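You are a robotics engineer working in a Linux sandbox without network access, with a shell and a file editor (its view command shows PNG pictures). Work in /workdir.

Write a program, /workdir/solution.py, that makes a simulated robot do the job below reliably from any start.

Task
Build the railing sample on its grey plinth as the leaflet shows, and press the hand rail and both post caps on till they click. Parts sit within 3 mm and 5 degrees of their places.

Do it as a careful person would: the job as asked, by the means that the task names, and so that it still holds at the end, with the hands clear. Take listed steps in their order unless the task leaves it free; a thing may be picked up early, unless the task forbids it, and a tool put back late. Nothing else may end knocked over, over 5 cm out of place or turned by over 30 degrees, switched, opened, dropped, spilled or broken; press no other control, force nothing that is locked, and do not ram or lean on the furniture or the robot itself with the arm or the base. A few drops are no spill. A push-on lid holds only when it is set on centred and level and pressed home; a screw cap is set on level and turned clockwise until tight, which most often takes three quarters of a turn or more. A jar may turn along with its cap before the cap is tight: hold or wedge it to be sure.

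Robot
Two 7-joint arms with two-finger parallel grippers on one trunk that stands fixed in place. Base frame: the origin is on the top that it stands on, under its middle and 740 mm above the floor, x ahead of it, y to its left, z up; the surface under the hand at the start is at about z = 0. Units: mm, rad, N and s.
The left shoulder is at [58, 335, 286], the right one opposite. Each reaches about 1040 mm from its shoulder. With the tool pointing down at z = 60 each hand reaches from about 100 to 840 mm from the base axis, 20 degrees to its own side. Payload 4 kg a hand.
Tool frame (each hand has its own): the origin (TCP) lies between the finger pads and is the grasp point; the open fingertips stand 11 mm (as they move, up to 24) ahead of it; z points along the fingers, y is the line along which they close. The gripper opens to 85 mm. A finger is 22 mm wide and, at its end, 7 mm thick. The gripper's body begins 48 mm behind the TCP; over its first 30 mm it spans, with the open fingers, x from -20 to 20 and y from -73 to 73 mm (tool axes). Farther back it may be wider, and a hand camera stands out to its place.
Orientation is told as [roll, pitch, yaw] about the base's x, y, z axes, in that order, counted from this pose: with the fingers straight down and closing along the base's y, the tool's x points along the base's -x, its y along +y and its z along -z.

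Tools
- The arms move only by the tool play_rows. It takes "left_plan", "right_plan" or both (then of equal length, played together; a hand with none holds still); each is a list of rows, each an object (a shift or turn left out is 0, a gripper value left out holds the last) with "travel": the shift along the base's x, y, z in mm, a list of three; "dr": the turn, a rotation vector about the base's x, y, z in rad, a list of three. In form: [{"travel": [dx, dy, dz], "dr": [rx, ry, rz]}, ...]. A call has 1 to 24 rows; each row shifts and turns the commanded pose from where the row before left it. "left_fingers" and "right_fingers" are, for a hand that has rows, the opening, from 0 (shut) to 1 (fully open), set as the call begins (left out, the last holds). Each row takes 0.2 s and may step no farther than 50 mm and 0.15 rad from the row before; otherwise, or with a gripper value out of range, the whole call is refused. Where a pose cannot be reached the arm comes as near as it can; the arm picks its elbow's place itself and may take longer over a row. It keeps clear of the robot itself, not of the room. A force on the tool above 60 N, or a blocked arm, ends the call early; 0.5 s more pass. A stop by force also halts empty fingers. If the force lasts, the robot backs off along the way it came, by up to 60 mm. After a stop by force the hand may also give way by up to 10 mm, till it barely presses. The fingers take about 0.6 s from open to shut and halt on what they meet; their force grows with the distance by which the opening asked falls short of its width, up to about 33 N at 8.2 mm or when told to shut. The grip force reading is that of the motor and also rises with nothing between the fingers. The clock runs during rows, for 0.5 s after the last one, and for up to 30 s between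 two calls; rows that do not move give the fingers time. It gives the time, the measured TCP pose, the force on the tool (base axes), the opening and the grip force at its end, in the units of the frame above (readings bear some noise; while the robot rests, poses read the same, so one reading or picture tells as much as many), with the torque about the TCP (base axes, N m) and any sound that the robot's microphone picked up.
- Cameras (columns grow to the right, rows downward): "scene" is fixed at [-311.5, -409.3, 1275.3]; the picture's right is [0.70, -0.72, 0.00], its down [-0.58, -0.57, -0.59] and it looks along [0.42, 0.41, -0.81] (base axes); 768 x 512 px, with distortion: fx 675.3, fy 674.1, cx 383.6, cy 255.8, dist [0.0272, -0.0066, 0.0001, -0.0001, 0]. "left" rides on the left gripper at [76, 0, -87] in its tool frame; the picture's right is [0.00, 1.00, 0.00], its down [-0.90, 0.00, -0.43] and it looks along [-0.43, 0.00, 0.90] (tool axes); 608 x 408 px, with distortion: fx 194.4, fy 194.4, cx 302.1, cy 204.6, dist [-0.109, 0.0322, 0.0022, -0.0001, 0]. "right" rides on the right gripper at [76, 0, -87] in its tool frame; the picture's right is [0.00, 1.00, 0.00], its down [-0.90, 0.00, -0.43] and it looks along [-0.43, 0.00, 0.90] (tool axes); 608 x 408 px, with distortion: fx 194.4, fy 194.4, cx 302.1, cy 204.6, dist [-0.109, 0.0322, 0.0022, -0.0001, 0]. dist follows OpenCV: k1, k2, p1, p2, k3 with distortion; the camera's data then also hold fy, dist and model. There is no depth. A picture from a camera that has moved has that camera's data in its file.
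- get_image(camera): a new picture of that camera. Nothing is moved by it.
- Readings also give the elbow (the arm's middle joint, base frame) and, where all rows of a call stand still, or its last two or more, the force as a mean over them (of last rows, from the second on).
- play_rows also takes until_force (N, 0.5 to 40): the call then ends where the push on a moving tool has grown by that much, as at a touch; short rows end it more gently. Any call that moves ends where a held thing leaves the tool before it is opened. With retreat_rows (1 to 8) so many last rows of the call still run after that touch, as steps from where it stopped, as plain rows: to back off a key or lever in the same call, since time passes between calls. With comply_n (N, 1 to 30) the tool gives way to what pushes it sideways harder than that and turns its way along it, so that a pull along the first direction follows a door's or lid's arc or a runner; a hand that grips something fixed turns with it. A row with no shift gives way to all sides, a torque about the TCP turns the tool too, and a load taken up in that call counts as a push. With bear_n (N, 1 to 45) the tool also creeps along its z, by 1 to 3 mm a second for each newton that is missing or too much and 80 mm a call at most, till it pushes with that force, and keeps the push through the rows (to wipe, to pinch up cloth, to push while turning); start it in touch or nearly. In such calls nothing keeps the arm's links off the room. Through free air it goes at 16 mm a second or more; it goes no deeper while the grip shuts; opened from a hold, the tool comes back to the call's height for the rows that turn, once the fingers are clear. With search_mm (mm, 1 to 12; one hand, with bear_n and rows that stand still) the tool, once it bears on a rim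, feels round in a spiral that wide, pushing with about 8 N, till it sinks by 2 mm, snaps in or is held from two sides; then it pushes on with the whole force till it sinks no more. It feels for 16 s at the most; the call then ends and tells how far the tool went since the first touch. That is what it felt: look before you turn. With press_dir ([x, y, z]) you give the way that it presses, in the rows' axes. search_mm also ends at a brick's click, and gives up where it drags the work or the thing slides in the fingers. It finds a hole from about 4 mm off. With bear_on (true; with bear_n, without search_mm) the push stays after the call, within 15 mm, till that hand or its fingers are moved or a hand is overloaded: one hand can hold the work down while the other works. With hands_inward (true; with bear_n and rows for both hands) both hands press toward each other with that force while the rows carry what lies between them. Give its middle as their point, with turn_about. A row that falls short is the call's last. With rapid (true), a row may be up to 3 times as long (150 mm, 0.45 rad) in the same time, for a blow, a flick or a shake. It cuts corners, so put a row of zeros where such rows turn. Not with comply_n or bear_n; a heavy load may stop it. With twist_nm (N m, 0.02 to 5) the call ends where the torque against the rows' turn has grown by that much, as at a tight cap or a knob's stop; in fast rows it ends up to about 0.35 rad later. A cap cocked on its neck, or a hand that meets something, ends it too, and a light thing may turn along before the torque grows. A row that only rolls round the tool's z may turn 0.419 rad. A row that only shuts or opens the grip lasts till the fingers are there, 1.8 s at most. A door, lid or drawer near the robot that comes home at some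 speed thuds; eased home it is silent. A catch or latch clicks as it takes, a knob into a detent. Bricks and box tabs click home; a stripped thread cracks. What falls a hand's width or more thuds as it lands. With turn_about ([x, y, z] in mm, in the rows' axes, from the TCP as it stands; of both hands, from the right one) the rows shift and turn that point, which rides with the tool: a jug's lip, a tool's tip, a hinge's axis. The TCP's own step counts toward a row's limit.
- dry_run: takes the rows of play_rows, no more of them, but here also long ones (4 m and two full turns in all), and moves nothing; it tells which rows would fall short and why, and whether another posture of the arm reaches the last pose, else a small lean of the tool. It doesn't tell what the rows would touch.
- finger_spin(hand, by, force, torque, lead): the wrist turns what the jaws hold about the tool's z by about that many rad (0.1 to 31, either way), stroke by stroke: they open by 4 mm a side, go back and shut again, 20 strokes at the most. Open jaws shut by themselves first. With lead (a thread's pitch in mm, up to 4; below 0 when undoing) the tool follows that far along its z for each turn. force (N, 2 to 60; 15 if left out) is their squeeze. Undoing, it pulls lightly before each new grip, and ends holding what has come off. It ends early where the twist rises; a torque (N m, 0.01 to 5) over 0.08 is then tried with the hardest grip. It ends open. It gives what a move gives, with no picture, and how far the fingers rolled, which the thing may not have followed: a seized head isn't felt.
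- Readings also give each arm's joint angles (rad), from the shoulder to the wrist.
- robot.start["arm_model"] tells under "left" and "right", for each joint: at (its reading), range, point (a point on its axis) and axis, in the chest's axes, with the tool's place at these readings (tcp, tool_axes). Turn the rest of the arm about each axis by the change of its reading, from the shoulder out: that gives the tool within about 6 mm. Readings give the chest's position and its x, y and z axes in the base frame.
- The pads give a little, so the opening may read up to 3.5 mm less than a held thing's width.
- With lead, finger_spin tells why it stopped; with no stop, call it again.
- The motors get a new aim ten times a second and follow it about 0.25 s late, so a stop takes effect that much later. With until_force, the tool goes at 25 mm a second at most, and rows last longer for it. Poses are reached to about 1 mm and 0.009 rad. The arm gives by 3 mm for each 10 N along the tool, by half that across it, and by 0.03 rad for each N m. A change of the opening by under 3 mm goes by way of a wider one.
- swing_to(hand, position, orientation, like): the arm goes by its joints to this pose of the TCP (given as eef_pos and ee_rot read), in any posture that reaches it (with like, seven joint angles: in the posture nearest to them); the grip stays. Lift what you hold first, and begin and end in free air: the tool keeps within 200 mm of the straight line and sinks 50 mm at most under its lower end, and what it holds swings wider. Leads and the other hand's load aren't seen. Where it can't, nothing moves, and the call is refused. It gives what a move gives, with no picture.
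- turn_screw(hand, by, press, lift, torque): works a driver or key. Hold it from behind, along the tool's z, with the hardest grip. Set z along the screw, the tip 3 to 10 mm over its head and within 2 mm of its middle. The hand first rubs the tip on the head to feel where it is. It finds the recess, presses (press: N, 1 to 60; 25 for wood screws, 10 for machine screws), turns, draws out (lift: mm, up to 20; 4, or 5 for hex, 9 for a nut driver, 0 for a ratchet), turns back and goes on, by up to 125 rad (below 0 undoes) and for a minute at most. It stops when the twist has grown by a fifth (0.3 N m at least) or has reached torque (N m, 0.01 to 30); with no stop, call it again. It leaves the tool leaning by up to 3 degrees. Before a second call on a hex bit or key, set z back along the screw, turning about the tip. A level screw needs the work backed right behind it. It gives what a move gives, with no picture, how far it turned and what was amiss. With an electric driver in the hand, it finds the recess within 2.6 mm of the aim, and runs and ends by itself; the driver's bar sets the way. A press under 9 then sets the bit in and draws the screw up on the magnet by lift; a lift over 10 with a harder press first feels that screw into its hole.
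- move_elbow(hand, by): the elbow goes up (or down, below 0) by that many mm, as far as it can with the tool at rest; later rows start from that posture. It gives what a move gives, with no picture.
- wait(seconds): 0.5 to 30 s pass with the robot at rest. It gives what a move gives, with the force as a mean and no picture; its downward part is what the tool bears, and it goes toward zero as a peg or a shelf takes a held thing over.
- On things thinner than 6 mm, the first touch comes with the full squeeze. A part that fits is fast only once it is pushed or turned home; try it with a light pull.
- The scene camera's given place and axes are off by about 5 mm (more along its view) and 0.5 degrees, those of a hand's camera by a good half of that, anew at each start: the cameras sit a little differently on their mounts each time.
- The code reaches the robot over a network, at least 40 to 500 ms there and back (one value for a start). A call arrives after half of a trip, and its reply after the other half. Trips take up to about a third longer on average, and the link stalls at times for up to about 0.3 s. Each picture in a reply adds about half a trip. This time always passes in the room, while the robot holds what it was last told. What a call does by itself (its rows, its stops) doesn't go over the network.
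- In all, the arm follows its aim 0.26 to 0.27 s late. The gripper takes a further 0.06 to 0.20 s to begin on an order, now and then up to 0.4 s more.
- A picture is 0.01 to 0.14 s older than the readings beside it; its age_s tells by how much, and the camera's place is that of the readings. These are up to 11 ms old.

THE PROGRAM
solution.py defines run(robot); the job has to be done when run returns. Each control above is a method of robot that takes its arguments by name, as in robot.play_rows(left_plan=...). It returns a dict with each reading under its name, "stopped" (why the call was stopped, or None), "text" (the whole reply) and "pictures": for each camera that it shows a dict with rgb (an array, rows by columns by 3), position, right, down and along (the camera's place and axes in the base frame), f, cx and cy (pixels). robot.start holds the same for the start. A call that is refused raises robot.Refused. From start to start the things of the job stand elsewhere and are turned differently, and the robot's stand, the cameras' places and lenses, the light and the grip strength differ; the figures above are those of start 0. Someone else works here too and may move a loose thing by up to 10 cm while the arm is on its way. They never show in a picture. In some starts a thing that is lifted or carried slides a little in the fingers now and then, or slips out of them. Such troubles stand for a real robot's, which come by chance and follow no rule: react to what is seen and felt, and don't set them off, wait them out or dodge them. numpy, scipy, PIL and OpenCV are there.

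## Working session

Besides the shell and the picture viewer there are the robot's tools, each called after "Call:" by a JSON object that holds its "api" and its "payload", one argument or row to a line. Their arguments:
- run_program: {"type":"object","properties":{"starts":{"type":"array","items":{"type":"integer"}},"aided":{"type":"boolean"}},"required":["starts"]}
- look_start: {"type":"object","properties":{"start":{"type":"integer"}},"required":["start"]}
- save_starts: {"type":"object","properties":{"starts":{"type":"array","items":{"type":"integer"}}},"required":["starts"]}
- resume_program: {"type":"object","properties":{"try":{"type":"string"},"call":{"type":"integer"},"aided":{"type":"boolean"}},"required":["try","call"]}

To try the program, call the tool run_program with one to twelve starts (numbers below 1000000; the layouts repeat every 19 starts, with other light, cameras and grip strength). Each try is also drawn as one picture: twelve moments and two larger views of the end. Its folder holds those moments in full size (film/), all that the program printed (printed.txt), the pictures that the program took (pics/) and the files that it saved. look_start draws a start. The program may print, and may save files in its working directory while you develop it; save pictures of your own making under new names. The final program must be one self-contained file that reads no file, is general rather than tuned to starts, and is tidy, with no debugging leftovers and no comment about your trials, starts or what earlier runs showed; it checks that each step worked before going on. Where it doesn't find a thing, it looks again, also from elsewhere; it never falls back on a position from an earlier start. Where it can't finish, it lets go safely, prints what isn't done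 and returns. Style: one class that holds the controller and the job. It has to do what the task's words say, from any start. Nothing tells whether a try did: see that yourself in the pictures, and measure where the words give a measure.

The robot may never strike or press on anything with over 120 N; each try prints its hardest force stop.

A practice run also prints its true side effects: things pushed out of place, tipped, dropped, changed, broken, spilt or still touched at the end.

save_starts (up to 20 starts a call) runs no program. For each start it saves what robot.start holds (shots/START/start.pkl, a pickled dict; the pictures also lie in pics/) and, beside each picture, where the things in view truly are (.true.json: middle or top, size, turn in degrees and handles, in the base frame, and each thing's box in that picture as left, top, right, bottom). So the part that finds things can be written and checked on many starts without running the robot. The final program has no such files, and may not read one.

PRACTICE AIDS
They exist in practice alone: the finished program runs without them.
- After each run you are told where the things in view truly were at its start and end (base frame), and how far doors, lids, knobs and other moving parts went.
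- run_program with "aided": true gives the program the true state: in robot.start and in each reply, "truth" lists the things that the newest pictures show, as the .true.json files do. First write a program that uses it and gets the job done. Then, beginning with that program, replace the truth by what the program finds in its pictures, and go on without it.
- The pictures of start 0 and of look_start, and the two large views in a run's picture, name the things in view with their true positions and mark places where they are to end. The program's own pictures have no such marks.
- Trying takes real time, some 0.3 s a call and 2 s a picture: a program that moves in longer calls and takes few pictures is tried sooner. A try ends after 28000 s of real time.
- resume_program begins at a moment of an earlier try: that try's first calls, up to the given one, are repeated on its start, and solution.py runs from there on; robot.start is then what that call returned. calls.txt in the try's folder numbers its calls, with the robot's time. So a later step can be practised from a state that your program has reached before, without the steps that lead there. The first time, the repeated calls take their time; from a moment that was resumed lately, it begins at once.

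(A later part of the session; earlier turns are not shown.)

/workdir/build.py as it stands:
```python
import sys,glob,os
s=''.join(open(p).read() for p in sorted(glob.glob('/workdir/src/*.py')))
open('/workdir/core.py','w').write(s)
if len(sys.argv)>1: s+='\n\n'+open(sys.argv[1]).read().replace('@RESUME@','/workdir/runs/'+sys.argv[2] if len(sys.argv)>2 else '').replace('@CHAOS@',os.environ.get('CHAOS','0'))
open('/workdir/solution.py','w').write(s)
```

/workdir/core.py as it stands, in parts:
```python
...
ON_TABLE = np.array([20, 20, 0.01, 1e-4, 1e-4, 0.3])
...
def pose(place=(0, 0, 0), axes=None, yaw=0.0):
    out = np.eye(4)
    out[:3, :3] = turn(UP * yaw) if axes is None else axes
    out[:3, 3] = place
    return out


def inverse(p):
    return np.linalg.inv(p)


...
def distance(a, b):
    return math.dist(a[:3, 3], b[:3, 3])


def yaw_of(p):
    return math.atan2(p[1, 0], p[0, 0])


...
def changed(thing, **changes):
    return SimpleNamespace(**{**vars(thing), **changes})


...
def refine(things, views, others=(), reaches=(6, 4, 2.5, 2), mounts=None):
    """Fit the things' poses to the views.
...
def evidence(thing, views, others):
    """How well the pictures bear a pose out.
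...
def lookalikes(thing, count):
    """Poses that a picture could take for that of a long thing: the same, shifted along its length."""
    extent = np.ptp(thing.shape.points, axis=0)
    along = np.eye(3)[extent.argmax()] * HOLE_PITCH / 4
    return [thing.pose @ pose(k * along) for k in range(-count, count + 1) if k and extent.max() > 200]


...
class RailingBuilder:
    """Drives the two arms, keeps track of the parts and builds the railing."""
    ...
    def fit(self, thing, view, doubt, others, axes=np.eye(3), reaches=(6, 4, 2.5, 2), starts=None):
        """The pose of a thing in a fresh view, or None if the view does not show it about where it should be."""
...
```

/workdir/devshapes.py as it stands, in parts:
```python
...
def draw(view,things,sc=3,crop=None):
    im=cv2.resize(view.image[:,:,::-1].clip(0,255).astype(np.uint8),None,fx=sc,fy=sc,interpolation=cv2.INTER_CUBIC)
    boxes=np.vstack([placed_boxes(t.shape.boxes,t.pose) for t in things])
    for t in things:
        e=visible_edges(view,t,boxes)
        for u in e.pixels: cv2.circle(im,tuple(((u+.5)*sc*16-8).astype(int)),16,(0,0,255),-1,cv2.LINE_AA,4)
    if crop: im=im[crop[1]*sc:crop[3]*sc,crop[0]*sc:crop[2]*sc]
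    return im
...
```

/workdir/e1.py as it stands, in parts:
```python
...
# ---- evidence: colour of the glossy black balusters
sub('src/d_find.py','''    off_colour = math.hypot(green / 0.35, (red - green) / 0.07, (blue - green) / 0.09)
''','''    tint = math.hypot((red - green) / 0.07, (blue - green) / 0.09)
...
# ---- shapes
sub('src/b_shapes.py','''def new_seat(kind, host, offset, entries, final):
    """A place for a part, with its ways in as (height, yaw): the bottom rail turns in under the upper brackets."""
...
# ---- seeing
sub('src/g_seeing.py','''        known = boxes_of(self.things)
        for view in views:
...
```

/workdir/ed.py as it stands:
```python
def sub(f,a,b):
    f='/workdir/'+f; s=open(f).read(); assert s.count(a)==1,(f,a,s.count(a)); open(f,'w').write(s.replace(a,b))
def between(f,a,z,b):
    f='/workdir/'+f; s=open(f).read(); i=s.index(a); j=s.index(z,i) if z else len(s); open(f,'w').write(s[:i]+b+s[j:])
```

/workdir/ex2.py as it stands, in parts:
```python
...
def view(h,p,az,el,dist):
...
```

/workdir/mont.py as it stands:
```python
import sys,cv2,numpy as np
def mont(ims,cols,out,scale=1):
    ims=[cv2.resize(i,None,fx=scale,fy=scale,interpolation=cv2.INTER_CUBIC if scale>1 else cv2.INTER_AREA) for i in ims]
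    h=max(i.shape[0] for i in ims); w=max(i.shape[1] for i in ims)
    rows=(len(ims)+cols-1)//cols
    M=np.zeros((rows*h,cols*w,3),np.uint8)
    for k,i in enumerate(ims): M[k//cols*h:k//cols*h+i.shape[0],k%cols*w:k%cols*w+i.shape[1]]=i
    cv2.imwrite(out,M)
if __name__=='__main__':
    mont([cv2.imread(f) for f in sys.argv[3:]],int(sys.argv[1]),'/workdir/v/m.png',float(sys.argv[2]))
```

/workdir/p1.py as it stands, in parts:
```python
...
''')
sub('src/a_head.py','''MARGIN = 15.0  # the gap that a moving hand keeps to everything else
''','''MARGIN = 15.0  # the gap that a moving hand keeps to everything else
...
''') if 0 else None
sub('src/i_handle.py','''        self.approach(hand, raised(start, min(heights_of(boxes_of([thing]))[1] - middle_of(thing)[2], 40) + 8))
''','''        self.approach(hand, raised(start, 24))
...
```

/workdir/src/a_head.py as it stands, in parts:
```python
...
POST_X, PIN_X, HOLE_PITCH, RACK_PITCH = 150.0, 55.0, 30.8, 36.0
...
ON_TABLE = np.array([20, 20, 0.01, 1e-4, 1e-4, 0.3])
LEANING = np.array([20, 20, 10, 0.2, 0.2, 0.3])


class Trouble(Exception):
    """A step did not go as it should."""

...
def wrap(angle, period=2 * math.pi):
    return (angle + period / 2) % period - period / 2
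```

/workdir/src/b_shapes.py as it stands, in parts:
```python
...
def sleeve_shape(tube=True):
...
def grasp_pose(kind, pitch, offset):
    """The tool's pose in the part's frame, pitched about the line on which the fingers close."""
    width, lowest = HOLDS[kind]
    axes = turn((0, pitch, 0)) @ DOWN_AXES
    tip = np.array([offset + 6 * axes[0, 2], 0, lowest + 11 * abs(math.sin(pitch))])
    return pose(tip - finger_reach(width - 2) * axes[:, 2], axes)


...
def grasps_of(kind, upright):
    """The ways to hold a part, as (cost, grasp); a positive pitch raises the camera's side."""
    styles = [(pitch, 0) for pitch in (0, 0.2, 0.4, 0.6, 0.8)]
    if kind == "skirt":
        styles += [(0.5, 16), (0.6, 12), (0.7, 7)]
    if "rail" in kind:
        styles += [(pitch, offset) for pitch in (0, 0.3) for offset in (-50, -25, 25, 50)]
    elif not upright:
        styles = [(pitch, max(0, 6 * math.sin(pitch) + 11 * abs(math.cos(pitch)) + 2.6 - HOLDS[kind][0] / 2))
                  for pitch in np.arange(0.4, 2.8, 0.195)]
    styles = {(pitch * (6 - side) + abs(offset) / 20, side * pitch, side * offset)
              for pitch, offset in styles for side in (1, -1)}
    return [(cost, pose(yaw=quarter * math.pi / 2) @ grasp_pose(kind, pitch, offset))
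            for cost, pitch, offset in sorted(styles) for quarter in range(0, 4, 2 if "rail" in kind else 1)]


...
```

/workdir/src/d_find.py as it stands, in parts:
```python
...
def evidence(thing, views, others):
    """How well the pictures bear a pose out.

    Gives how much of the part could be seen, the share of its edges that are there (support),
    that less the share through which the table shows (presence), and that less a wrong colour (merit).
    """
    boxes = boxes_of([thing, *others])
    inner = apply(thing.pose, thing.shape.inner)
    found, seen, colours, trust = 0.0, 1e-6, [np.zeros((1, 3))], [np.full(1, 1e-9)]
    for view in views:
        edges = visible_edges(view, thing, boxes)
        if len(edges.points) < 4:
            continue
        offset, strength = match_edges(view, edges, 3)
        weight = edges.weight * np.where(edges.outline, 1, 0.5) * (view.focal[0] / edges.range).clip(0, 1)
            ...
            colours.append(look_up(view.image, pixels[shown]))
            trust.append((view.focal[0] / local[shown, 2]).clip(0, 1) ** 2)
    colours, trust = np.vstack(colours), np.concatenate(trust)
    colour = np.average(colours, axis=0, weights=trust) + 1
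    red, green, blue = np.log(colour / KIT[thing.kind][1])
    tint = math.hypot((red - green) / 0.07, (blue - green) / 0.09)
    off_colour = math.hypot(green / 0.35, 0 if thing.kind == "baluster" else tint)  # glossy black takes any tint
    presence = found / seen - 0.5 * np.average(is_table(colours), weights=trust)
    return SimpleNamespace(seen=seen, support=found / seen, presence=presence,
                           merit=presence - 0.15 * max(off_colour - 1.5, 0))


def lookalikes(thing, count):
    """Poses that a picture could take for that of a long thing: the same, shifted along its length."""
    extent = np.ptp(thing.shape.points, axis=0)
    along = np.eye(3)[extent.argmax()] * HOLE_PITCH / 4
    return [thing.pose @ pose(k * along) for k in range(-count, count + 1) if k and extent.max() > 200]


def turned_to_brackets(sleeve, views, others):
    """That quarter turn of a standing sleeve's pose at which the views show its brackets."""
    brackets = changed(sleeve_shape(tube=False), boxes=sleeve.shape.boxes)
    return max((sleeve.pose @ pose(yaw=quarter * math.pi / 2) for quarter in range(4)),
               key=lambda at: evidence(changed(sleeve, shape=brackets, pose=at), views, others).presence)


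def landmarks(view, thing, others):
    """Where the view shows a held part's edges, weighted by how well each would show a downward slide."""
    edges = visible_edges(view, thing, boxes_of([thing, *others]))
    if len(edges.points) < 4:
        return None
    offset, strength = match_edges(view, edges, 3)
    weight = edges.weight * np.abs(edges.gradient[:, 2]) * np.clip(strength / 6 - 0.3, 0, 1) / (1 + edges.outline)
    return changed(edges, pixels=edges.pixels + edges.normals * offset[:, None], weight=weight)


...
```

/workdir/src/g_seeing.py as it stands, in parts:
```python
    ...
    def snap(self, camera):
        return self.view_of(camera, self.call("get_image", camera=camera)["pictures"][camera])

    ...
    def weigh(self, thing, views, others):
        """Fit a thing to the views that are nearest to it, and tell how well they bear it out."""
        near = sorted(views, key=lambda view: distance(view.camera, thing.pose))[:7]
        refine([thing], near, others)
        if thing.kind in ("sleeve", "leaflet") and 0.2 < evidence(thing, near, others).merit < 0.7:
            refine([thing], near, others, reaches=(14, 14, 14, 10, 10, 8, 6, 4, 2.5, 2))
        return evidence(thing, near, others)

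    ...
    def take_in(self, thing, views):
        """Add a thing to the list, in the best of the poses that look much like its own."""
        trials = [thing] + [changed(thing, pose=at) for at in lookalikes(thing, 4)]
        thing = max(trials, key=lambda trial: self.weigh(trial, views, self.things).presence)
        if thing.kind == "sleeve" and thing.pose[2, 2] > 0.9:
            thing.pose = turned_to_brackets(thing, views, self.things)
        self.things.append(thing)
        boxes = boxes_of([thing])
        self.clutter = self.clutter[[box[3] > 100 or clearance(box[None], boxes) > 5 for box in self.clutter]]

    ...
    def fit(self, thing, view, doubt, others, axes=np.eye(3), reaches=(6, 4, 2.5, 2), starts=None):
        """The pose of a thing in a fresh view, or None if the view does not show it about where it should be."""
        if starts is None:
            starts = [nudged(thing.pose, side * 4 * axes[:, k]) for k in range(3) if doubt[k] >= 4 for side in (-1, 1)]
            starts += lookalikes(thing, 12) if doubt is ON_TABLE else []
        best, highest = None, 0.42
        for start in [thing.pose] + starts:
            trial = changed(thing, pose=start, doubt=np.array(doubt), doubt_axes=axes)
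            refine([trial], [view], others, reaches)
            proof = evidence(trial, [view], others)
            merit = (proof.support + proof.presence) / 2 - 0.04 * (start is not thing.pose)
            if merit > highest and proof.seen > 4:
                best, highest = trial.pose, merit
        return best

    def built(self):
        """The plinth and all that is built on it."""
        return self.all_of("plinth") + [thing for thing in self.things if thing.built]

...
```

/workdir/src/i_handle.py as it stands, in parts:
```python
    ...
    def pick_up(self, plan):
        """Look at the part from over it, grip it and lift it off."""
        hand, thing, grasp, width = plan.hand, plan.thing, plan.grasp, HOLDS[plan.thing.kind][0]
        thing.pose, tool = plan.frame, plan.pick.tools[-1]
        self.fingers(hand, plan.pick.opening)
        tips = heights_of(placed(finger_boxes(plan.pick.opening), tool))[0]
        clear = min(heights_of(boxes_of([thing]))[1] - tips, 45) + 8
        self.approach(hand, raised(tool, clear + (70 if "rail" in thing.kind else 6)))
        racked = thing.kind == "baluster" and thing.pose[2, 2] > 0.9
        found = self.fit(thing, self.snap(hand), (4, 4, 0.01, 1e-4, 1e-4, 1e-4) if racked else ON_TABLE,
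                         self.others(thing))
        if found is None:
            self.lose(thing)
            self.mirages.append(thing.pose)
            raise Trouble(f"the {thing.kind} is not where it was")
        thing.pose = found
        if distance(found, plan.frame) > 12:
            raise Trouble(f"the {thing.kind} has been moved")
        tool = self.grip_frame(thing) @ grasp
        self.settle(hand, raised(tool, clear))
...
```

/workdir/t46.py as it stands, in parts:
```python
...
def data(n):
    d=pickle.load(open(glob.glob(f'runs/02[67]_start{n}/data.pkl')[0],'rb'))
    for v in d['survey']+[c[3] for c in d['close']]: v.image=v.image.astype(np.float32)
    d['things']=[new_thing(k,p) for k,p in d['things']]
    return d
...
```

```bash
cd /workdir; cat x_dev.py dv.py x_data.py; ls runs | tail -30
```

```text
import pickle,time,traceback,os
np.set_printoptions(precision=1,suppress=True,linewidth=220)
RESUME='@RESUME@'
LOG=None
CHAOS=@CHAOS@
def log(*a):
    print(*a,file=LOG); LOG.flush()
def vec(v): return '('+' '.join(f'{x:.1f}' for x in v)+')'
def rel(a,b):
    d=inverse(a)@b; return vec(d[:3,3])+vec(np.degrees(Rotation.from_matrix(d[:3,:3]).as_rotvec()))
class Dev(RailingBuilder):
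    n=0
    def call(self,control,**a):
        self.n+=1; robot=self.robot; outer=self
        class R:
            Refused=robot.Refused
            def __getattr__(s,name):
                def f(**a):
                    try: r=getattr(robot,name)(**a)
                    except robot.Refused as e: log(f'  #{outer.n} REFUSED',name,str(e)[:100],a.get('position')); raise
                    outer.note(name,a,r); return r
                return f
        self.robot=R()
        try: return super().call(control,**a)
        finally: self.robot=robot
    def note(self,control,a,r):
        h=a.get('hand') or a.get('camera') or ('left' if 'left_plan' in a else 'right')
        if control=='get_image': return
        extra={k.replace('until_force','uf').replace(h+'_',''):(round(v*85) if 'fingers' in k else v) for k,v in a.items() if 'plan' not in k and k not in('hand','position','orientation','like','press_dir')}
        if h+'_plan' in a and 'fingers' not in extra: extra['d']=vec(np.sum([x.get('travel',[0,0,0]) for x in a[h+'_plan']],0))
        known=[k for k in r if k!='text']
        notes=[l[:170] for l in r['text'].split('\n') if (l.split(':')[0] not in known or 'click' in l or 'heard' in l or 'sound' in l) and not l.startswith('stopped')]
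        st=(r['stopped'] or ''); st='TOUCH' if 'as much as was asked' in st else st.split('): ')[-1][:90]
        log(f"  #{self.n} {r['clock']:.0f}s {'sw' if control=='swing_to' else ''} {h[0]}",' '.join(f'{k}={v}' for k,v in extra.items()),'>',vec(r[h+'_eef_pos']),'F'+vec(r[h+'_contact_force']),'w',r[h+'_width'],st,*notes)
    def fit(self,thing,view,doubt,others,*a,**k):
        r=super().fit(thing,view,doubt,others,*a,**k); t=changed(thing,pose=thing.pose if r is None else r); e=evidence(t,[view],others)
        log(f'  #{self.n} fit',thing.kind,'FAILED' if r is None else rel(thing.pose,r),f'sup {e.support:.2f} gaps {2*(e.support-e.presence):.2f} seen {e.seen:.0f}')
        self.pics.append((self.n,thing.kind,view.camera,view.own_boxes,[(t.kind,t.pose)]+[(x.kind,x.pose) for x in self.things if x is not thing]))
        return r
    def save(self):
        d={k:v for k,v in vars(self).items() if k not in('robot','views','pics','state')}
        d['state']={k:v for k,v in self.state.items() if k not in('pictures','truth')}
        pickle.dump(d,open(f'state_{self.n}.pkl','wb'))
    def stand_clear(self):
        log('END',sum(t.built for t in self.things)); self.save(); super().stand_clear()
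    def add_part(self,kind):
        try: super().add_part(kind)
        except Trouble as e:
            if str(e).startswith('no ') or 'drawn' in str(e): log(f'TROUBLE #{self.n}',e); self.save()
            raise
    def recover(self):
        try: super().recover()
        except Trouble as e: log(f'TROUBLE #{self.n} in recovery',e); self.save(); raise
    def all_found(self):
        log('MISSING',self.missing()); return super().all_found()
    def survey(self):
        if RESUME: return
        super().survey(); log('SURVEY',[(t.kind,t.pose[:2,3].round(1).tolist(),round(math.degrees(yaw_of(t.pose)),1)) for t in self.things if t.kind!='baluster'],len(self.clutter),'cpu',time.process_time())
    def look_again(self):
        old=list(self.things); log(f'LOOK #{self.n}',np.array(self.doubtful).round().tolist()); self.save(); super().look_again()
        log('FOUND',[(t.kind,vec(apply(t.pose,t.shape.inner.mean(0))),vec(t.pose[:3,2])) for t in self.things if not any(t is o for o in old)])
    def find(self,kinds,views,area,least=0.45,fallen=False):
        if fallen: pickle.dump(([changed(v,image=v.image.clip(0,255).astype(np.uint8),open=None) for v in views],area,self.things),open(f'look_{self.n}.pkl','wb'))
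        return super().find(kinds,views,area,least,fallen)
    def withdraw(self,hand,rise):
        if self.held is not None: log('SWINGCARRY',self.held.kind)
        return super().withdraw(hand,rise)
    def probe(self,seat):
        a=seat.pose; h=self.height_over(seat); r=super().probe(seat); log(f'PROBE #{self.n} {self.held.kind} at {h:.1f}',r,rel(a,seat.pose)); return r
    def check_hold(self,view):
        a=self.in_hand; st=still_there(view,self.marks) if self.marks else -1; r=super().check_hold(view)
        log(f'SLID #{self.n}' if r else f'HOLD #{self.n}',self.held.kind,f'still {st:.2f}',r,rel(a,self.in_hand))
        return r
    drop=None; dropped=()
    def follow(self,hand,tools,**g):
        if self.held is not None and self.drop is not None and len(tools)>3 and not g:
            T=poses_between([self.aim[hand]]+tools,15); f=self.drop; self.drop=None
            super().follow(hand,T[1:max(2,int(len(T)*f))]); t=self.held; self.held=None
            self.fingers(hand,HOLDS[t.kind][0]+6); self.lose(t); log('DROP',t.kind,vec(t.pose[:3,3])); raise Trouble('test drop')
        return super().follow(hand,tools,**g)
    def carry(self,plan):
        k=plan.thing.kind; key=(k,len(self.open_seats(k))); self.drop=None
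        if CHAOS and key not in self.dropped:
            self.dropped+=(key,)
            if RNG.random()<CHAOS*{'baluster':0.6,'light':1.5,'cap':1.5}.get(k,1): self.drop=RNG.uniform(0.55,1.02)
        self.save(); z=plan.grasp[:3,2]
        log(f'PICK #{self.n}',plan.thing.kind,plan.hand,vec(plan.thing.pose[:3,3]),'pitch',round(math.copysign(math.acos(max(-1,min(1,-z[2]))),plan.grasp[2,0]),2),'open',plan.pick.opening,plan.put.opening,'to',vec(plan.seat.pose[:3,3]),f'cost {plan.cost:.1f} cpu',round(time.process_time()))
        try: super().carry(plan)
        except Trouble as e: log(f'TROUBLE #{self.n}',e,'at',vec(self.tool(self.hand)[:3,3])); raise
    def set_on(self,plan):
        t=self.held; self.last=None
        try: super().set_on(plan)
        finally:
            if self.last is not None: log(f'SITS #{self.n}',t.kind,rel(plan.seat.host.pose@plan.seat.offset,self.last),t.built)
    def let_go(self,plan,doubt):
        t=self.held; r=super().let_go(plan,doubt); self.last=t.pose; return r
    def set_down(self,plan):
        log(f'SETDOWN #{self.n}',self.held.kind,vec(plan.seat.pose[:3,3]),vec(plan.seat.pose[2,:3])); super().set_down(plan)
    def drag(self,plan):
        log(f'DRAG #{self.n}',plan.thing.kind,plan.hand,[vec(t[:3,3]) for t in plan.leg.tools],vec(plan.leg.tools[0][:3,2])); super().drag(plan)
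    def insert(self,seat):
        r=super().insert(seat); log(f'INSERT #{self.n}',self.held.kind,r,rel(seat.pose,self.held.pose),'clicked',self.clicked); return r
def run(robot):
    global LOG,RNG
    RNG=np.random.default_rng(int(robot.start['pictures']['scene']['rgb'].sum()) if not RESUME else 1)
    LOG=open('log.txt','w')
    if RESUME:
        b=Dev.__new__(Dev); vars(b).update(pickle.load(open(RESUME,'rb'))); b.robot=robot
        for t in b.things: t.shape=SHAPES[t.kind]
        for k,v in dict(regrips=0,bad_spots=[],misread=np.eye(4),marks=None).items(): vars(b).setdefault(k,v)
    else: b=Dev(robot)
    b.pics=[]
    try: b.do_job()
    except Exception as e: log(traceback.format_exc()); print('ERR',e)
    pickle.dump(b.pics,open('fits.pkl','wb'))
    print('built',sum(t.built for t in b.things),'cpu',round(time.process_time()))
import core
from core import *
import pickle,sys,time,json,functools,geo
from mont import mont
np.set_printoptions(precision=2,suppress=True,linewidth=200)
class Fake:
    class Refused(Exception): pass
    def __init__(s,i): s.start=geo.st(i%19); s.n=0; s.t=0
def loadv(n,run='007'):
    V,fx,fy=pickle.load(open(f'runs/{run}_start{n}/views.pkl','rb'))
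    for v in V:
        im=v.image.astype(np.float32); v.image=im*(100/np.median(im[is_table(im)],0)).astype(np.float32)
    return V,fx,fy
def draw(view,things,sc=1,crop=None):
    im=cv2.resize(view.image[:,:,::-1].clip(0,255).astype(np.uint8),None,fx=sc,fy=sc,interpolation=cv2.INTER_CUBIC)
    boxes=boxes_of(things)
    for t in things:
        e=visible_edges(view,t,boxes)
        for u in e.pixels: cv2.circle(im,tuple(((u+.5)*sc*16-8).astype(int)),12,(0,0,255),-1,cv2.LINE_AA,4)
    if crop: im=im[crop[1]*sc:crop[3]*sc,crop[0]*sc:crop[2]*sc]
    return im
NAMES={'post skirt':'skirt','post sleeve':'sleeve','foot block':'block','amber post light':'light','thick bottom rail':'bottom rail','silver top rail':'top rail'}
def truth_err(i,things):
    out=[]
    for t in json.load(open(f'/workdir/shots/{i%19}/pics/000_scene.true.json'))['things']:
        k=NAMES.get(t['name'])
        if not k: continue
        c=[(np.linalg.norm(apply(x.pose,[7 if k=='sleeve' else 0,0,0])[:2]-t['centre'][:2]),math.degrees(wrap(yaw_of(x.pose)-math.radians(t['yaw']),2*math.pi/x.shape.turns))) for x in things if x.kind==k]
        d,a=min(c) if c else (999,0)
        out.append((k,round(d,1),round(a)))
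    return out
import glob,os
def picview(path,camera=None,own=None):
    j=json.load(open(path[:-4]+'.json')); rgb=cv2.imread(path)[:,:,::-1].copy()
    im=rgb*(100/table_colour(rgb)); t=im[::2,::2][is_table(im[::2,::2])]
    if len(t)>1500: im*=100/np.median(t,0)
    return SimpleNamespace(hand=path.split('_')[-1][:-4],camera=camera_pose(j) if camera is None else camera,image=im.astype(np.float32),own_boxes=np.zeros((0,15)) if own is None else own,dist=np.array(j['dist']),focal=np.array([j['f'],j['fy']]),centre=np.array([j['cx'],j['cy']]))
def fitviews(run):
    F=pickle.load(open(f'runs/{run}/fits.pkl','rb')); P=[(p,np.array(json.load(open(p[:-4]+'.json'))['position'])) for p in sorted(glob.glob(f'runs/{run}/pics/*.png')) if 'scene' not in p]
    out=[]
    for n,kind,cam,own,T in F:
        c=[(np.linalg.norm(x-cam[:3,3]),abs(int(os.path.basename(p)[:3])-n),p) for p,x in P]
        p=min(c)[2]
        out.append((n,kind,picview(p,cam,own),[new_thing(k,a) for k,a in T]))
    return out
def loadb(path):
    b=RailingBuilder.__new__(RailingBuilder); vars(b).update(pickle.load(open(path,'rb')))
    for t in b.things: t.shape=SHAPES[t.kind]
    for k,v in dict(regrips=0,bad_spots=[]).items(): vars(b).setdefault(k,v)
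    return b
def callviews(run,b,n0,n1,width=44):
    out=[]
    for p in sorted(glob.glob(f'runs/{run}/pics/*.png')):
        if 'scene' in p: continue
        out.append(p)
    return out
import re
def states(run): return sorted(glob.glob(f'runs/{run}/state_*.pkl'),key=lambda f:int(re.search(r'state_(\d+)',f)[1]))
def surveyviews(run,b,mounts=None,limit=99):
    V=[]
    for p in sorted(p for p in glob.glob(f'runs/{run}/pics/*.png') if 'scene' not in p):
        v=picview(p)
        if v.camera[2,3]<380 and '000_' not in p or len(V)>=limit: break
        tool=v.camera@inverse(b.camera_seat); v.own_boxes=np.vstack([placed(finger_boxes(85),tool),MAST,*b.base.values()])
        if mounts: v.camera=v.camera@mounts[v.hand]
        V.append(v)
    return V
import pickle
def pack(v): return changed(v,image=v.image.clip(0,255).astype(np.uint8),open=None)
class Dev(RailingBuilder):
    def calibrate(self,views):
        self.V=views; super().calibrate(views)
def run(robot):
    b=Dev(robot); b.survey(); out=dict(survey=[pack(v) for v in b.V],close=[])
    out['things']=[(t.kind,t.pose.copy()) for t in b.things]
    for t in b.all_of('sleeve')+b.all_of('hand rail'):
        try:
            p=b.plan([t],[spare_seat(t.kind,t.pose)])
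            if not p: continue
            b.park(other_hand(p.hand),p.room); b.fingers(p.hand,p.pick.opening)
            if t.kind=='sleeve':
                a=b.overlook(p.hand,t.pose[:2,3],p.pick.chain[0][6],290)
                if a is not None: b.travel(p.hand,a); out['close'].append(('over',t.kind,t.pose,pack(b.snap(p.hand))))
                b.approach(p.hand,raised(p.pick.tools[-1],48)); out['close'].append(('pick',t.kind,t.pose,pack(b.snap(p.hand))))
            else:
                for pitch in (0,-0.4,0.3):
                    tool=p.frame@pose(yaw=yaw_of(p.grasp)-math.pi)@grasp_pose(t.kind,pitch,0)
                    b.approach(p.hand,raised(tool,92)); out['close'].append((pitch,t.kind,t.pose,pack(b.snap(p.hand))))
            b.withdraw(p.hand,40)
        except (Trouble,robot.Refused) as e: print(e)
    pickle.dump(out,open('data.pkl','wb'))
    print([(k,p[:2,3].round().tolist(),round(math.degrees(yaw_of(p)))) for k,p in out['things'] if k=='sleeve'])
024_start57
024_start59
024_start63
024_start64
024_start65
024_start67
024_start68
024_start69
024_start71
024_start73
024_start75
025_start60
025_start61
025_start62
025_start66
025_start67
025_start68
025_start69
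025_start70
025_start71
025_start73
025_start75
026_start67
026_start69
026_start76
026_start77
026_start78
026_start79
026_start80
026_start81
```

```bash
cd /workdir; cat > t49.py <<'E'
from t46 import *
for n in (69,67,76,77,78,79,80,81):
    d=data(n); s=[t for t in d['things'] if t.kind=='hand rail'][0]; others=[t for t in d['things'] if t is not s]
    for c in d['close']:
        if c[1]!='hand rail': continue
        v=c[3]; R=[]
        for at in [s.pose]+lookalikes(s,8):
            t=changed(s,pose=at,doubt=ON_TABLE); refine([t],[v],others); e=evidence(t,[v],others)
            R.append(((inverse(s.pose)@t.pose)[0,3],(e.support+e.presence)/2,(e.presence-0.4)*e.seen,e.seen))
        R=np.array(R); far=R[np.abs(R[:,0]-R[0,0])>3]
        print(n,c[0],'own',R[0],'| best ratio',far[far[:,1].argmax()],'| best votes',far[far[:,2].argmax()])
E
python build.py x_dev.py; python t49.py; grep -h SITS runs/02[45]*/log.txt | python -c "
import sys,re,collections
D=collections.defaultdict(list)
for l in sys.stdin:
    m=re.match(r'SITS #\d+ (.*?) \((\S+) (\S+) (\S+)\)',l); D[m[1]].append(float(m[4]))
for k,v in D.items(): v=sorted(v); print(k,len(v),v[:4],v[-4:])"
```

```text
69 0 own [ 0.25  0.94 48.67 90.49] | best ratio [-20.62   0.81  35.46  87.51] | best votes [-9.45  0.8  35.73 89.17]
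69 -0.4 own [-1.02  0.88 35.03 72.46] | best ratio [-10.12   0.89  35.51  72.51] | best votes [-10.12   0.89  35.51  72.51]
69 0.3 own [-0.05  0.94 50.63 93.29] | best ratio [-14.19   0.85  38.28  84.79] | best votes [-14.19   0.85  38.28  84.79]
76 0 own [ 0.73  0.94 47.81 89.36] | best ratio [15.98  0.81 35.84 87.15] | best votes [-7.07  0.8  36.31 90.38]
76 -0.4 own [ 8.85  0.87 34.42 73.88] | best ratio [ 1.75  0.85 33.29 73.41] | best votes [ 1.75  0.85 33.29 73.41]
76 0.3 own [ 0.7   0.95 45.22 81.96] | best ratio [ 5.44  0.87 37.58 80.02] | best votes [-9.26  0.85 38.48 85.87]
77 0 own [ 0.42  0.67 23.46 87.52] | best ratio [54.3   0.73 24.92 76.47] | best votes [54.3   0.73 24.92 76.47]
77 -0.4 own [-0.08  0.57 12.75 73.24] | best ratio [41.01  0.73 25.51 78.02] | best votes [41.01  0.73 25.51 78.02]
77 0.3 own [ 0.06  0.68 21.67 77.97] | best ratio [52.67  0.82 25.35 60.33] | best votes [-17.62   0.75  31.46  89.9 ]
78 0 own [-0.44  0.97 50.17 88.77] | best ratio [ 6.    0.82 37.   87.86] | best votes [-7.88  0.82 37.65 89.77]
78 -0.4 own [ 0.77  0.92 38.35 73.28] | best ratio [-24.65   0.86  31.73  68.3 ] | best votes [-24.65   0.86  31.73  68.3 ]
78 0.3 own [-0.22  0.96 43.3  77.49] | best ratio [ 4.72  0.88 36.55 75.54] | best votes [-13.79   0.85  37.04  82.43]
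79 0 own [ 0.28  0.59 17.21 89.35] | best ratio [-17.12   0.47   6.23  86.81] | best votes [-17.12   0.47   6.23  86.81]
79 -0.4 own [-0.    0.54 10.29 71.7 ] | best ratio [26.48  0.48  5.72 68.88] | best votes [26.48  0.48  5.72 68.88]
79 0.3 own [ 0.37  0.5   8.08 81.65] | best ratio [-8.29  0.43  2.14 79.52] | best votes [-8.29  0.43  2.14 79.52]
80 0 own [ 0.25  0.97 49.93 88.08] | best ratio [-47.09   0.82  33.6   80.18] | best votes [ 8.07  0.81 36.69 89.16]
80 -0.4 own [-0.38  0.95 40.21 72.55] | best ratio [31.    0.88 33.15 68.75] | best votes [23.84  0.88 33.41 69.45]
80 0.3 own [ 0.39  0.96 44.45 79.17] | best ratio [-5.73  0.88 36.67 76.31] | best votes [ 7.4   0.86 37.76 82.09]
81 0 own [-0.08  0.95 48.85 89.61] | best ratio [ 7.61  0.85 40.33 90.6 ] | best votes [ 7.61  0.85 40.33 90.6 ]
skirt 40 [-2.7, -0.7, -0.4, -0.2] [1.9, 1.9, 2.5, 2.5]
block 38 [-0.8, -0.8, -0.8, -0.7] [0.4, 0.7, 0.9, 1.3]
sleeve 38 [-0.5, -0.5, -0.5, -0.3] [1.3, 1.3, 1.4, 1.6]
bottom rail 19 [-0.7, -0.6, -0.4, -0.4] [0.2, 0.2, 0.4, 0.5]
baluster 133 [-2.0, -1.9, -1.9, -1.8] [0.4, 0.5, 0.5, 0.6]
top rail 19 [-0.7, -0.5, -0.3, -0.3] [0.7, 0.7, 1.1, 1.5]
hand rail 17 [-3.8, -3.4, -3.3, -3.1] [-1.5, -1.4, -1.1, -1.0]
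light 33 [-1.0, -1.0, -1.0, -0.9] [0.9, 1.0, 1.1, 1.3]
cap 32 [-0.7, -0.5, -0.5, -0.4] [1.2, 1.2, 1.3, 1.4]
```

```bash
cd /workdir; cat > t50.py <<'E'
from t46 import *
ims=[]
for n in (77,79):
    d=data(n); s=[t for t in d['things'] if t.kind=='hand rail'][0]; others=[t for t in d['things'] if t is not s]
    print(n,s.pose[:3,3],math.degrees(yaw_of(s.pose)),vars(evidence(s,sorted(d['survey'],key=lambda v:distance(v.camera,s.pose))[:7],others)))
    row=[draw(c[3],[s],2)[:,400:820] for c in d['close'] if c[1]=='hand rail']
    if len(row)==3: ims.append(np.hstack(row))
cv2.imwrite('v/m.png',np.vstack(ims))
E
python t50.py
```

```text
77 [371.69 501.76  -0.  ] -0.2222165688618384 {'seen': np.float64(294.18118792391624), 'support': np.float64(0.7054934357384735), 'presence': np.float64(0.7054934357384735), 'merit': np.float64(0.7054934357384735)}
79 [370.53 531.11   0.  ] 150.56659729920543 {'seen': np.float64(299.93538444606855), 'support': np.float64(0.6587245065264126), 'presence': np.float64(0.6587245065264126), 'merit': np.float64(0.6587245065264126)}
```

View /workdir/v/m.png

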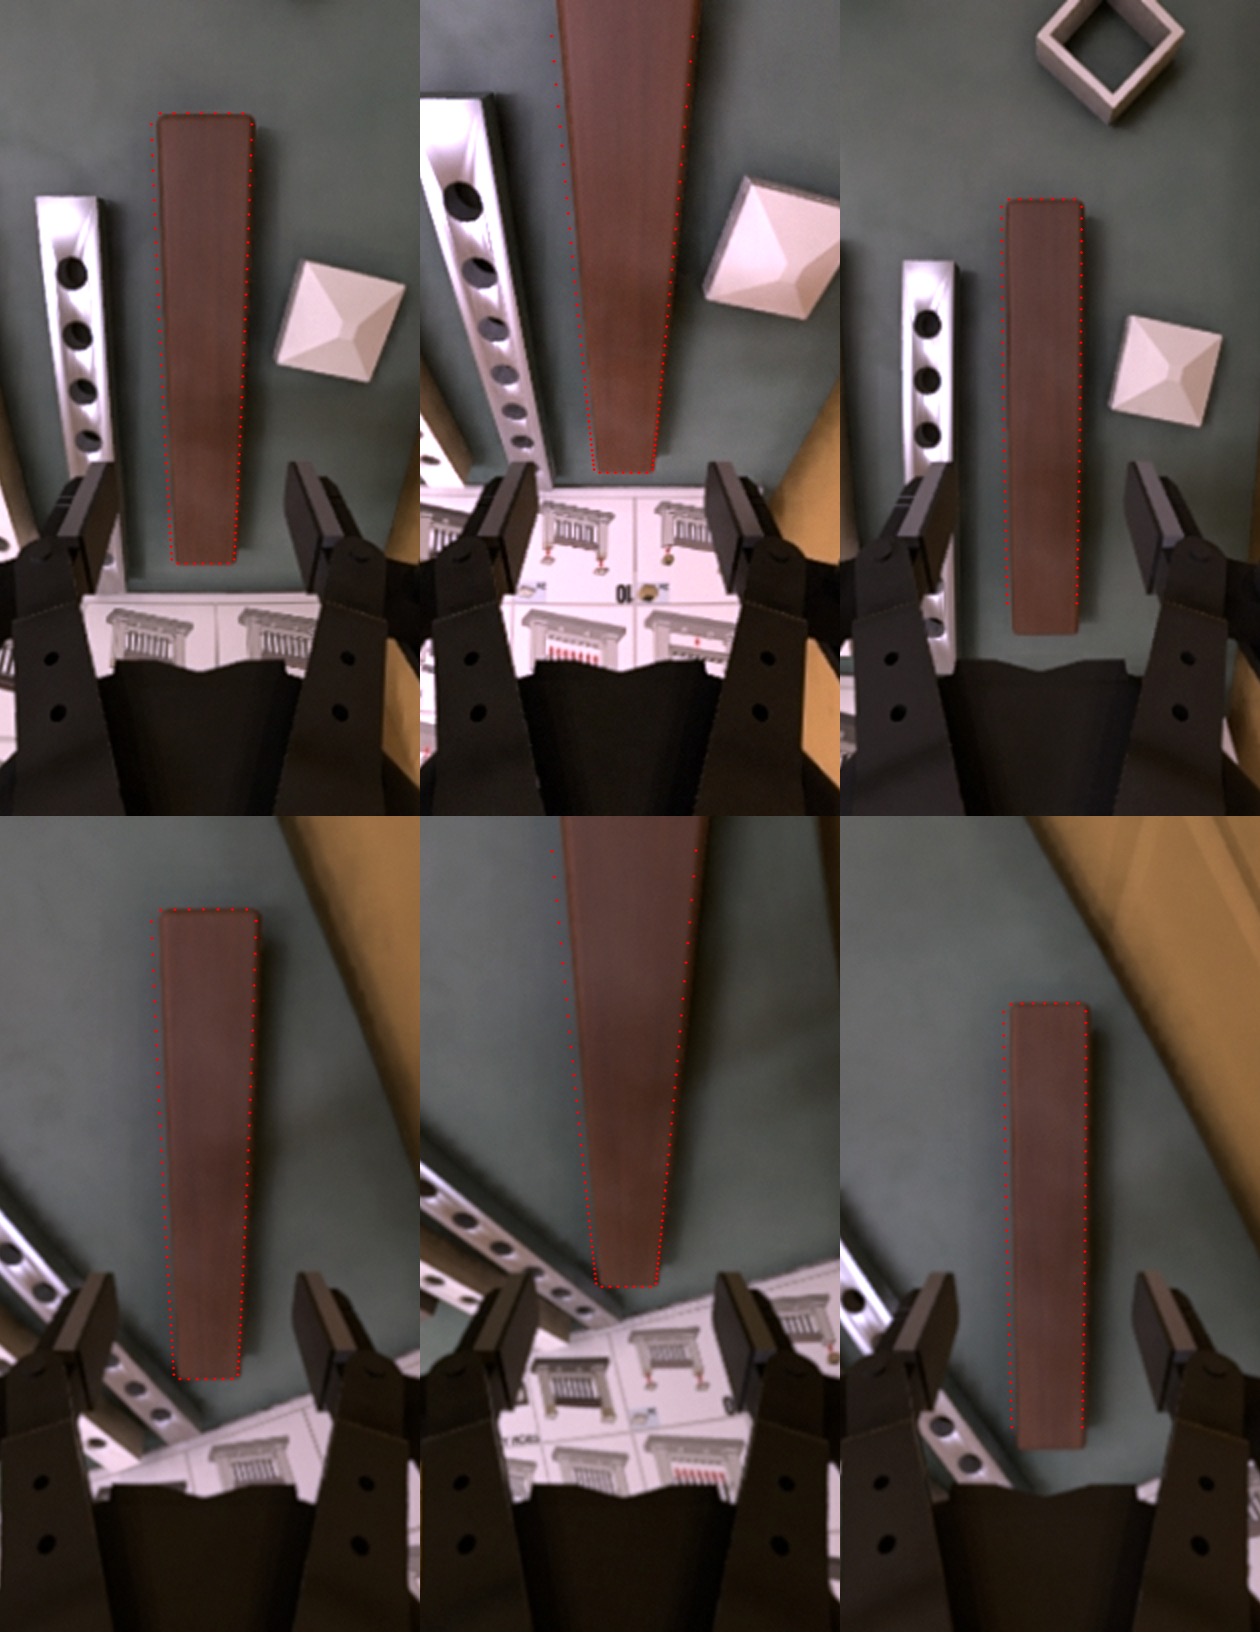

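```bash
cd /workdir; cat > t51.py <<'E'
from t46 import *
b=RailingBuilder.__new__(RailingBuilder)
rng=np.random.default_rng(0)
for n in (69,67,76,77,78,79,80,81):
    d=data(n); s=[t for t in d['things'] if t.kind=='hand rail'][0]; others=[t for t in d['things'] if t is not s]
    for c in d['close']:
        if c[1]!='hand rail': continue
        v=c[3]; R=[]
        starts=[s.pose@pose((0,y,0)) for y in (-4,-2,2,4)]
        f=b.fit(s,v,ON_TABLE,others,starts=starts); s2=changed(s,pose=f)
        for at in [f]+lookalikes(s2,8):
            t=changed(s,pose=at,doubt=np.array((20,.01,.01,1e-4,1e-4,1e-4)),doubt_axes=f[:3,:3]); refine([t],[v],others); e=evidence(t,[v],others)
            R.append((*(inverse(s.pose)@t.pose)[:2,3],(e.support+e.presence)/2,(e.presence-0.4)*e.seen,e.seen))
        R=np.array(R); far=R[np.abs(R[:,0]-R[0,0])>3]
        print(n,c[0],'own',R[0],'| best ratio',far[far[:,2].argmax()],'| best votes',far[far[:,3].argmax()])
E
python t51.py
```

```text
69 0 own [ 0.24 -1.16  0.94 48.69 90.49] | best ratio [-7.44 -1.2   0.8  36.16 89.46] | best votes [-7.44 -1.2   0.8  36.16 89.46]
69 -0.4 own [-0.98 -1.23  0.88 35.04 72.47] | best ratio [-10.03  -1.26   0.89  35.63  72.53] | best votes [-12.1   -1.27   0.88  35.74  74.07]
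69 0.3 own [-0.05 -1.27  0.94 50.66 93.29] | best ratio [-14.17  -1.35   0.85  38.24  84.8 ] | best votes [-14.17  -1.35   0.85  38.24  84.8 ]
76 0 own [ 0.73  1.02  0.94 47.81 89.36] | best ratio [16.69  1.03  0.81 35.8  87.05] | best votes [-7.07  1.02  0.8  36.31 90.38]
76 -0.4 own [10.81  1.59  0.86 33.48 73.45] | best ratio [ 1.83  1.59  0.86 33.57 73.4 ] | best votes [ 1.83  1.59  0.86 33.57 73.4 ]
76 0.3 own [ 0.71  1.52  0.95 45.23 81.96] | best ratio [ 9.29  1.53  0.87 37.71 79.84] | best votes [-9.29  1.51  0.85 38.53 85.87]
77 0 own [ 0.38  2.02  0.96 48.62 87.53] | best ratio [14.65  2.03  0.83 36.76 85.33] | best votes [14.65  2.03  0.83 36.76 85.33]
77 -0.4 own [ 0.52  2.07  0.89 36.61 74.1 ] | best ratio [-19.81   2.08   0.83  30.46  70.31] | best votes [21.14  2.05  0.77 30.79 82.66]
77 0.3 own [ 0.09  2.07  0.97 44.36 77.97] | best ratio [ 8.58  2.09  0.88 36.71 75.84] | best votes [-9.94  2.05  0.86 37.29 81.88]
78 0 own [-0.44 -1.13  0.97 50.17 88.77] | best ratio [ 6.06 -1.1   0.82 36.91 87.85] | best votes [-7.88 -1.15  0.82 37.59 89.77]
78 -0.4 own [ 0.78 -1.2   0.92 38.33 73.28] | best ratio [-30.43  -1.29   0.86  31.09  67.33] | best votes [-24.21  -1.27   0.86  31.35  68.22]
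78 0.3 own [-0.22 -1.11  0.96 43.3  77.49] | best ratio [ 4.84 -1.1   0.88 36.61 75.54] | best votes [-13.79  -1.16   0.85  37.09  82.43]
79 0 own [ 0.25 -2.7   0.95 48.85 89.35] | best ratio [-16.3   -2.67   0.81  35.29  86.94] | best votes [-16.3   -2.67   0.81  35.29  86.94]
79 -0.4 own [-0.36 -2.79  0.94 38.56 71.63] | best ratio [25.74 -2.9   0.86 31.6  68.75] | best votes [-17.16  -2.71   0.8   32.02  80.93]
79 0.3 own [ 0.39 -2.97  0.98 47.25 81.66] | best ratio [-29.56  -2.96   0.89  34.91  71.62] | best votes [10.15 -2.98  0.86 39.27 85.55]
80 0 own [ 0.25 -1.4   0.97 49.93 88.08] | best ratio [-14.67  -1.36   0.82  35.9   85.81] | best votes [ 8.06 -1.41  0.81 36.76 89.16]
80 -0.4 own [-0.37 -1.32  0.95 40.19 72.55] | best ratio [20.04 -1.39  0.88 34.   70.72] | best votes [20.04 -1.39  0.88 34.   70.72]
80 0.3 own [ 0.39 -1.29  0.96 44.45 79.17] | best ratio [-5.71 -1.28  0.88 36.64 76.31] | best votes [ 8.4  -1.31  0.85 37.31 82.15]
81 0 own [-0.07  0.49  0.95 48.84 89.61] | best ratio [ 7.62  0.49  0.84 40.3  90.6 ] | best votes [ 7.62  0.49  0.84 40.3  90.6 ]
```

```bash
cd /workdir; ls runs/*/views.pkl 2>/dev/null | wc -l; ls v | head -80; ls shots | head -30; cat t17.py; cat t31.py; df -h . | tail -1
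```

```text
8
a.png
a.txt
b.png
b.txt
m.png
m2.png
m3.png
o1.txt
o2.txt
prof
s0.png
s1.png
s2.png
s3.png
s4.png
scene0.pkl
scene10.pkl
scene11.pkl
scene16.pkl
scene2.pkl
scene6.pkl
scene7.pkl
scene8.pkl
sv0.pkl
sv1.pkl
sv10.pkl
sv12.pkl
sv13.pkl
sv14.pkl
sv15.pkl
sv17.pkl
sv2.pkl
sv3.pkl
sv4.pkl
sv5.pkl
sv6.pkl
sv7.pkl
sv8.pkl
sv9.pkl
0
1
10
11
12
13
14
15
16
17
18
2
3
4
5
6
7
8
9
from dv import *
run=sys.argv[1]; ns=[int(a) for a in sys.argv[2:]]
F=[f for f in fitviews(run) if f[0] in ns]
ims=[]
for n,k,v,T in F:
    ims.append(draw(v,T[:1] if k!='plinth' else T[1:],1.5 and 1)); cv2.putText(ims[-1],f'{n} {k}',(5,20),0,0.7,(255,255,255),2)
ims=[cv2.resize(i,None,fx=1.3,fy=1.3) for i in ims]
while len(ims)%2: ims.append(ims[0]*0)
cv2.imwrite('v/m.png',np.vstack([np.hstack(ims[i:i+2]) for i in range(0,len(ims),2)]))
from dv import *
cv2.setNumThreads(1)
def put(b,hand,q):
    T=arm_frames(b.shoulder[hand],q)[2]; b.aim[hand]=T; b.state[hand+'_joint angles']=q*JOINT_SIGNS[hand]; b.state[hand+'_eef_pos']=T[:3,3]; b.state[hand+'_ee_rot']=Rotation.from_matrix(T[:3,:3]@DOWN_AXES).as_euler('xyz')
def dry(b):
    out=[]
    while kind:=next((k for k,*_ in STEPS if b.open_seats(k)),None):
        seats=b.open_seats(kind); things=[t for t in b.all_of(kind) if not t.built]
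        if not things: out.append(kind+':MISSING'); break
        p=b.plan(things,seats) or b.plan_clearing(things[0]) or b.plan_stopover(things,seats)
        if p is None: t,s=things[0],seats[0]; out.append(f'{kind}:NONE@{t.pose[:2,3].round()}')
        else:
            t,s=p.thing,p.seat
            if not s.host or p.cost>9: out.append(f'{t.kind}{"" if s.host else " STOP"+str(s.pose[:2,3])}:{p.cost:.0f}')
            put(b,other_hand(p.hand),b.parking(other_hand(p.hand),p.room)); put(b,p.hand,p.put.chain[0])
        t.pose=s.pose; t.built=bool(s.host)
        if len(out)>12: break
    return out
if __name__=='__main__':
  for run in sys.argv[1:]:
    i=int(run[9:]); b=loadb(states(run)[0]); V=surveyviews(run,b,None,14)
    b.room[1,0]=b.far_x+55
    b.mounts={h:np.eye(4) for h in HANDS}; b.clutter=np.array([slab(0,290,2000)]); b.things=[]; b.mirages=[]
    b.views=V; rounds=[]; b.sweep=lambda *a:(rounds.append(1),[])[1]; b.slide=lambda *a,**k:None
    t=time.process_time(); b.survey(); t=time.process_time()-t
    sup=[evidence(x,sorted(V,key=lambda v:distance(v.camera,x.pose))[:7],b.others(x)).support for x in b.things if x.kind!='baluster']
    E=truth_err(i,b.things); err=[d for k,d,a in E if d<20]
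    print(run,len(V),'rounds',len(rounds),f'{t:.0f}s sup {np.mean(sup):.2f} min {min(sup):.2f} err {np.sqrt(np.mean(np.square(err))):.2f}',[e for e in E if e[1]>3 or abs(e[2])>3],b.missing(),[(t.pose-b.things[0].pose)[:2,3].round() for t in b.all_of('leaflet')],len(b.clutter),*[f"{m[:3,3].round(1)}{np.degrees(turn_between(np.eye(4),m)).round(1)}" for h,m in b.mounts.items()])
    pickle.dump({k:v for k,v in vars(b).items() if k not in('views','sweep','slide')},open(f'v/sv{i}.pkl','wb'))
    print('     ',dry(b),flush=True)
/dev/vda        252G  3.8G   78G   5% /
```

```bash
cd /workdir; ls runs/*/views.pkl; cat > e2.py <<'E'
from ed import *
sub('src/d_find.py','''    Gives how much of the part could be seen, the share of its edges that are there (support),
    that less the share through which the table shows (presence), and that less a wrong colour (merit).
''','''    Gives how much of the part could be seen, the share of its edges that are there (support),
    that less the share through which the table shows (presence), that less a wrong colour (merit),
    and the sum of what speaks for the pose less what speaks against it (votes).
''')
sub('src/d_find.py','''    return SimpleNamespace(seen=seen, support=found / seen, presence=presence,
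''','''    return SimpleNamespace(seen=seen, support=found / seen, presence=presence, votes=(presence - 0.4) * seen,
''')
between('src/d_find.py','def lookalikes(','def landmarks(','''def is_long(thing):
    return np.ptp(thing.shape.points[:, 0]) > 200


def sidesteps(thing):
    """Poses a little to either side of a long thing, since a fit can catch on a shadow or a rounded edge."""
    return [thing.pose @ pose((0, side, 0)) for side in (-4, -2, 2, 4) if is_long(thing)]


def placed_lengthwise(thing, views, others, count):
    """A thing's pose, but shifted along its length if it is a long one and the views clearly speak for that."""
    trials = [changed(thing, pose=thing.pose @ pose((k * HOLE_PITCH / 4, 0, 0)), doubt=LENGTHWISE,
                      doubt_axes=thing.pose[:3, :3]) for k in range(-count, count + 1) if is_long(thing)]
    for trial in trials:
        refine([trial], views, others)
    return max([thing] + trials, key=lambda trial: evidence(trial, views, others).votes + 4 * (trial is thing)).pose


def bracket_votes(sleeve, views, others):
    """How the views speak for a sleeve's brackets at each quarter turn of its pose."""
    brackets = changed(sleeve_shape(tube=False), boxes=sleeve.shape.boxes)
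    return [evidence(changed(sleeve, shape=brackets, pose=sleeve.pose @ change), views, others).votes
            for change in QUARTER_TURNS]


''')
sub('src/a_head.py','''LEANING = np.array([20, 20, 10, 0.2, 0.2, 0.3])
''','''LEANING = np.array([20, 20, 10, 0.2, 0.2, 0.3])
IN_RACK = np.array([4, 4, 0.01, 1e-4, 1e-4, 1e-4])
LENGTHWISE = np.array([20, 0.01, 0.01, 1e-4, 1e-4, 1e-4])
CROSSWISE = np.array([0.4, 20, 0.01, 1e-4, 1e-4, 0.3])
''')
sub('src/a_head.py','''    return (angle + period / 2) % period - period / 2
''','''    return (angle + period / 2) % period - period / 2


QUARTER_TURNS = [pose(yaw=quarter * math.pi / 2) for quarter in range(4)]
''')
sub('src/b_shapes.py','''    return [(cost, pose(yaw=quarter * math.pi / 2) @ grasp_pose(kind, pitch, offset))
            for cost, pitch, offset in sorted(styles) for quarter in range(0, 4, 2 if "rail" in kind else 1)]
''','''    return [(cost, change @ grasp_pose(kind, pitch, offset))
            for cost, pitch, offset in sorted(styles) for change in QUARTER_TURNS[::2 if "rail" in kind else 1]]
''')
sub('src/g_seeing.py','''        near = sorted(views, key=lambda view: distance(view.camera, thing.pose))[:7]
''','''        near = nearest_views(views, thing)
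''')
sub('src/d_find.py','''def is_long(thing):''','''def nearest_views(views, thing):
    return sorted(views, key=lambda view: distance(view.camera, thing.pose))[:7]


def is_long(thing):''')
sub('src/g_seeing.py','''        trials = [thing] + [changed(thing, pose=at) for at in lookalikes(thing, 4)]
        thing = max(trials, key=lambda trial: self.weigh(trial, views, self.things).presence)
        if thing.kind == "sleeve" and thing.pose[2, 2] > 0.9:
            thing.pose = turned_to_brackets(thing, views, self.things)
''','''        trials = [thing] + [changed(thing, pose=at) for at in sidesteps(thing)]
        thing = max(trials, key=lambda trial: self.weigh(trial, views, self.things).presence)
        thing.pose = placed_lengthwise(thing, nearest_views(views, thing), self.things, 4)
        if thing.kind == "sleeve" and thing.pose[2, 2] > 0.9:
            thing.pose = thing.pose @ QUARTER_TURNS[np.argmax(bracket_votes(thing, views, self.things))]
''')
sub('src/g_seeing.py','''            starts += lookalikes(thing, 12) if doubt is ON_TABLE else []
''','')
sub('src/g_seeing.py','''    def built(self):''','''    def locate(self, thing, view):
        """The pose of a loose part in a close view, or None if the view does not show it as it should stand."""
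        others, upright = self.others(thing), thing.pose[2, 2] > 0.9
        if is_long(thing):  # its ends may not show, so it keeps its place lengthwise unless they tell otherwise
            found = self.fit(thing, view, CROSSWISE, others, thing.pose[:3, :3], starts=sidesteps(thing))
            return found if found is None else placed_lengthwise(changed(thing, pose=found), [view], others, 12)
        found = self.fit(thing, view, IN_RACK if thing.kind == "baluster" and upright else ON_TABLE, others)
        if found is not None and thing.kind == "sleeve" and upright:
            return found if bracket_votes(changed(thing, pose=found), [view], others)[0] > -1.5 else None
        return found

    def built(self):''')
sub('src/i_handle.py','''        racked = thing.kind == "baluster" and thing.pose[2, 2] > 0.9
        found = self.fit(thing, self.snap(hand), (4, 4, 0.01, 1e-4, 1e-4, 1e-4) if racked else ON_TABLE,
                         self.others(thing))
''','''        found = self.locate(thing, self.snap(hand))
''')
E
python e2.py; python build.py x_dev.py; grep -n "lookalikes\|turned_to" src/*.py
```

```text
runs/007_start0/views.pkl
runs/007_start10/views.pkl
runs/007_start11/views.pkl
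runs/007_start16/views.pkl
runs/007_start2/views.pkl
runs/007_start6/views.pkl
runs/007_start7/views.pkl
runs/007_start8/views.pkl
```

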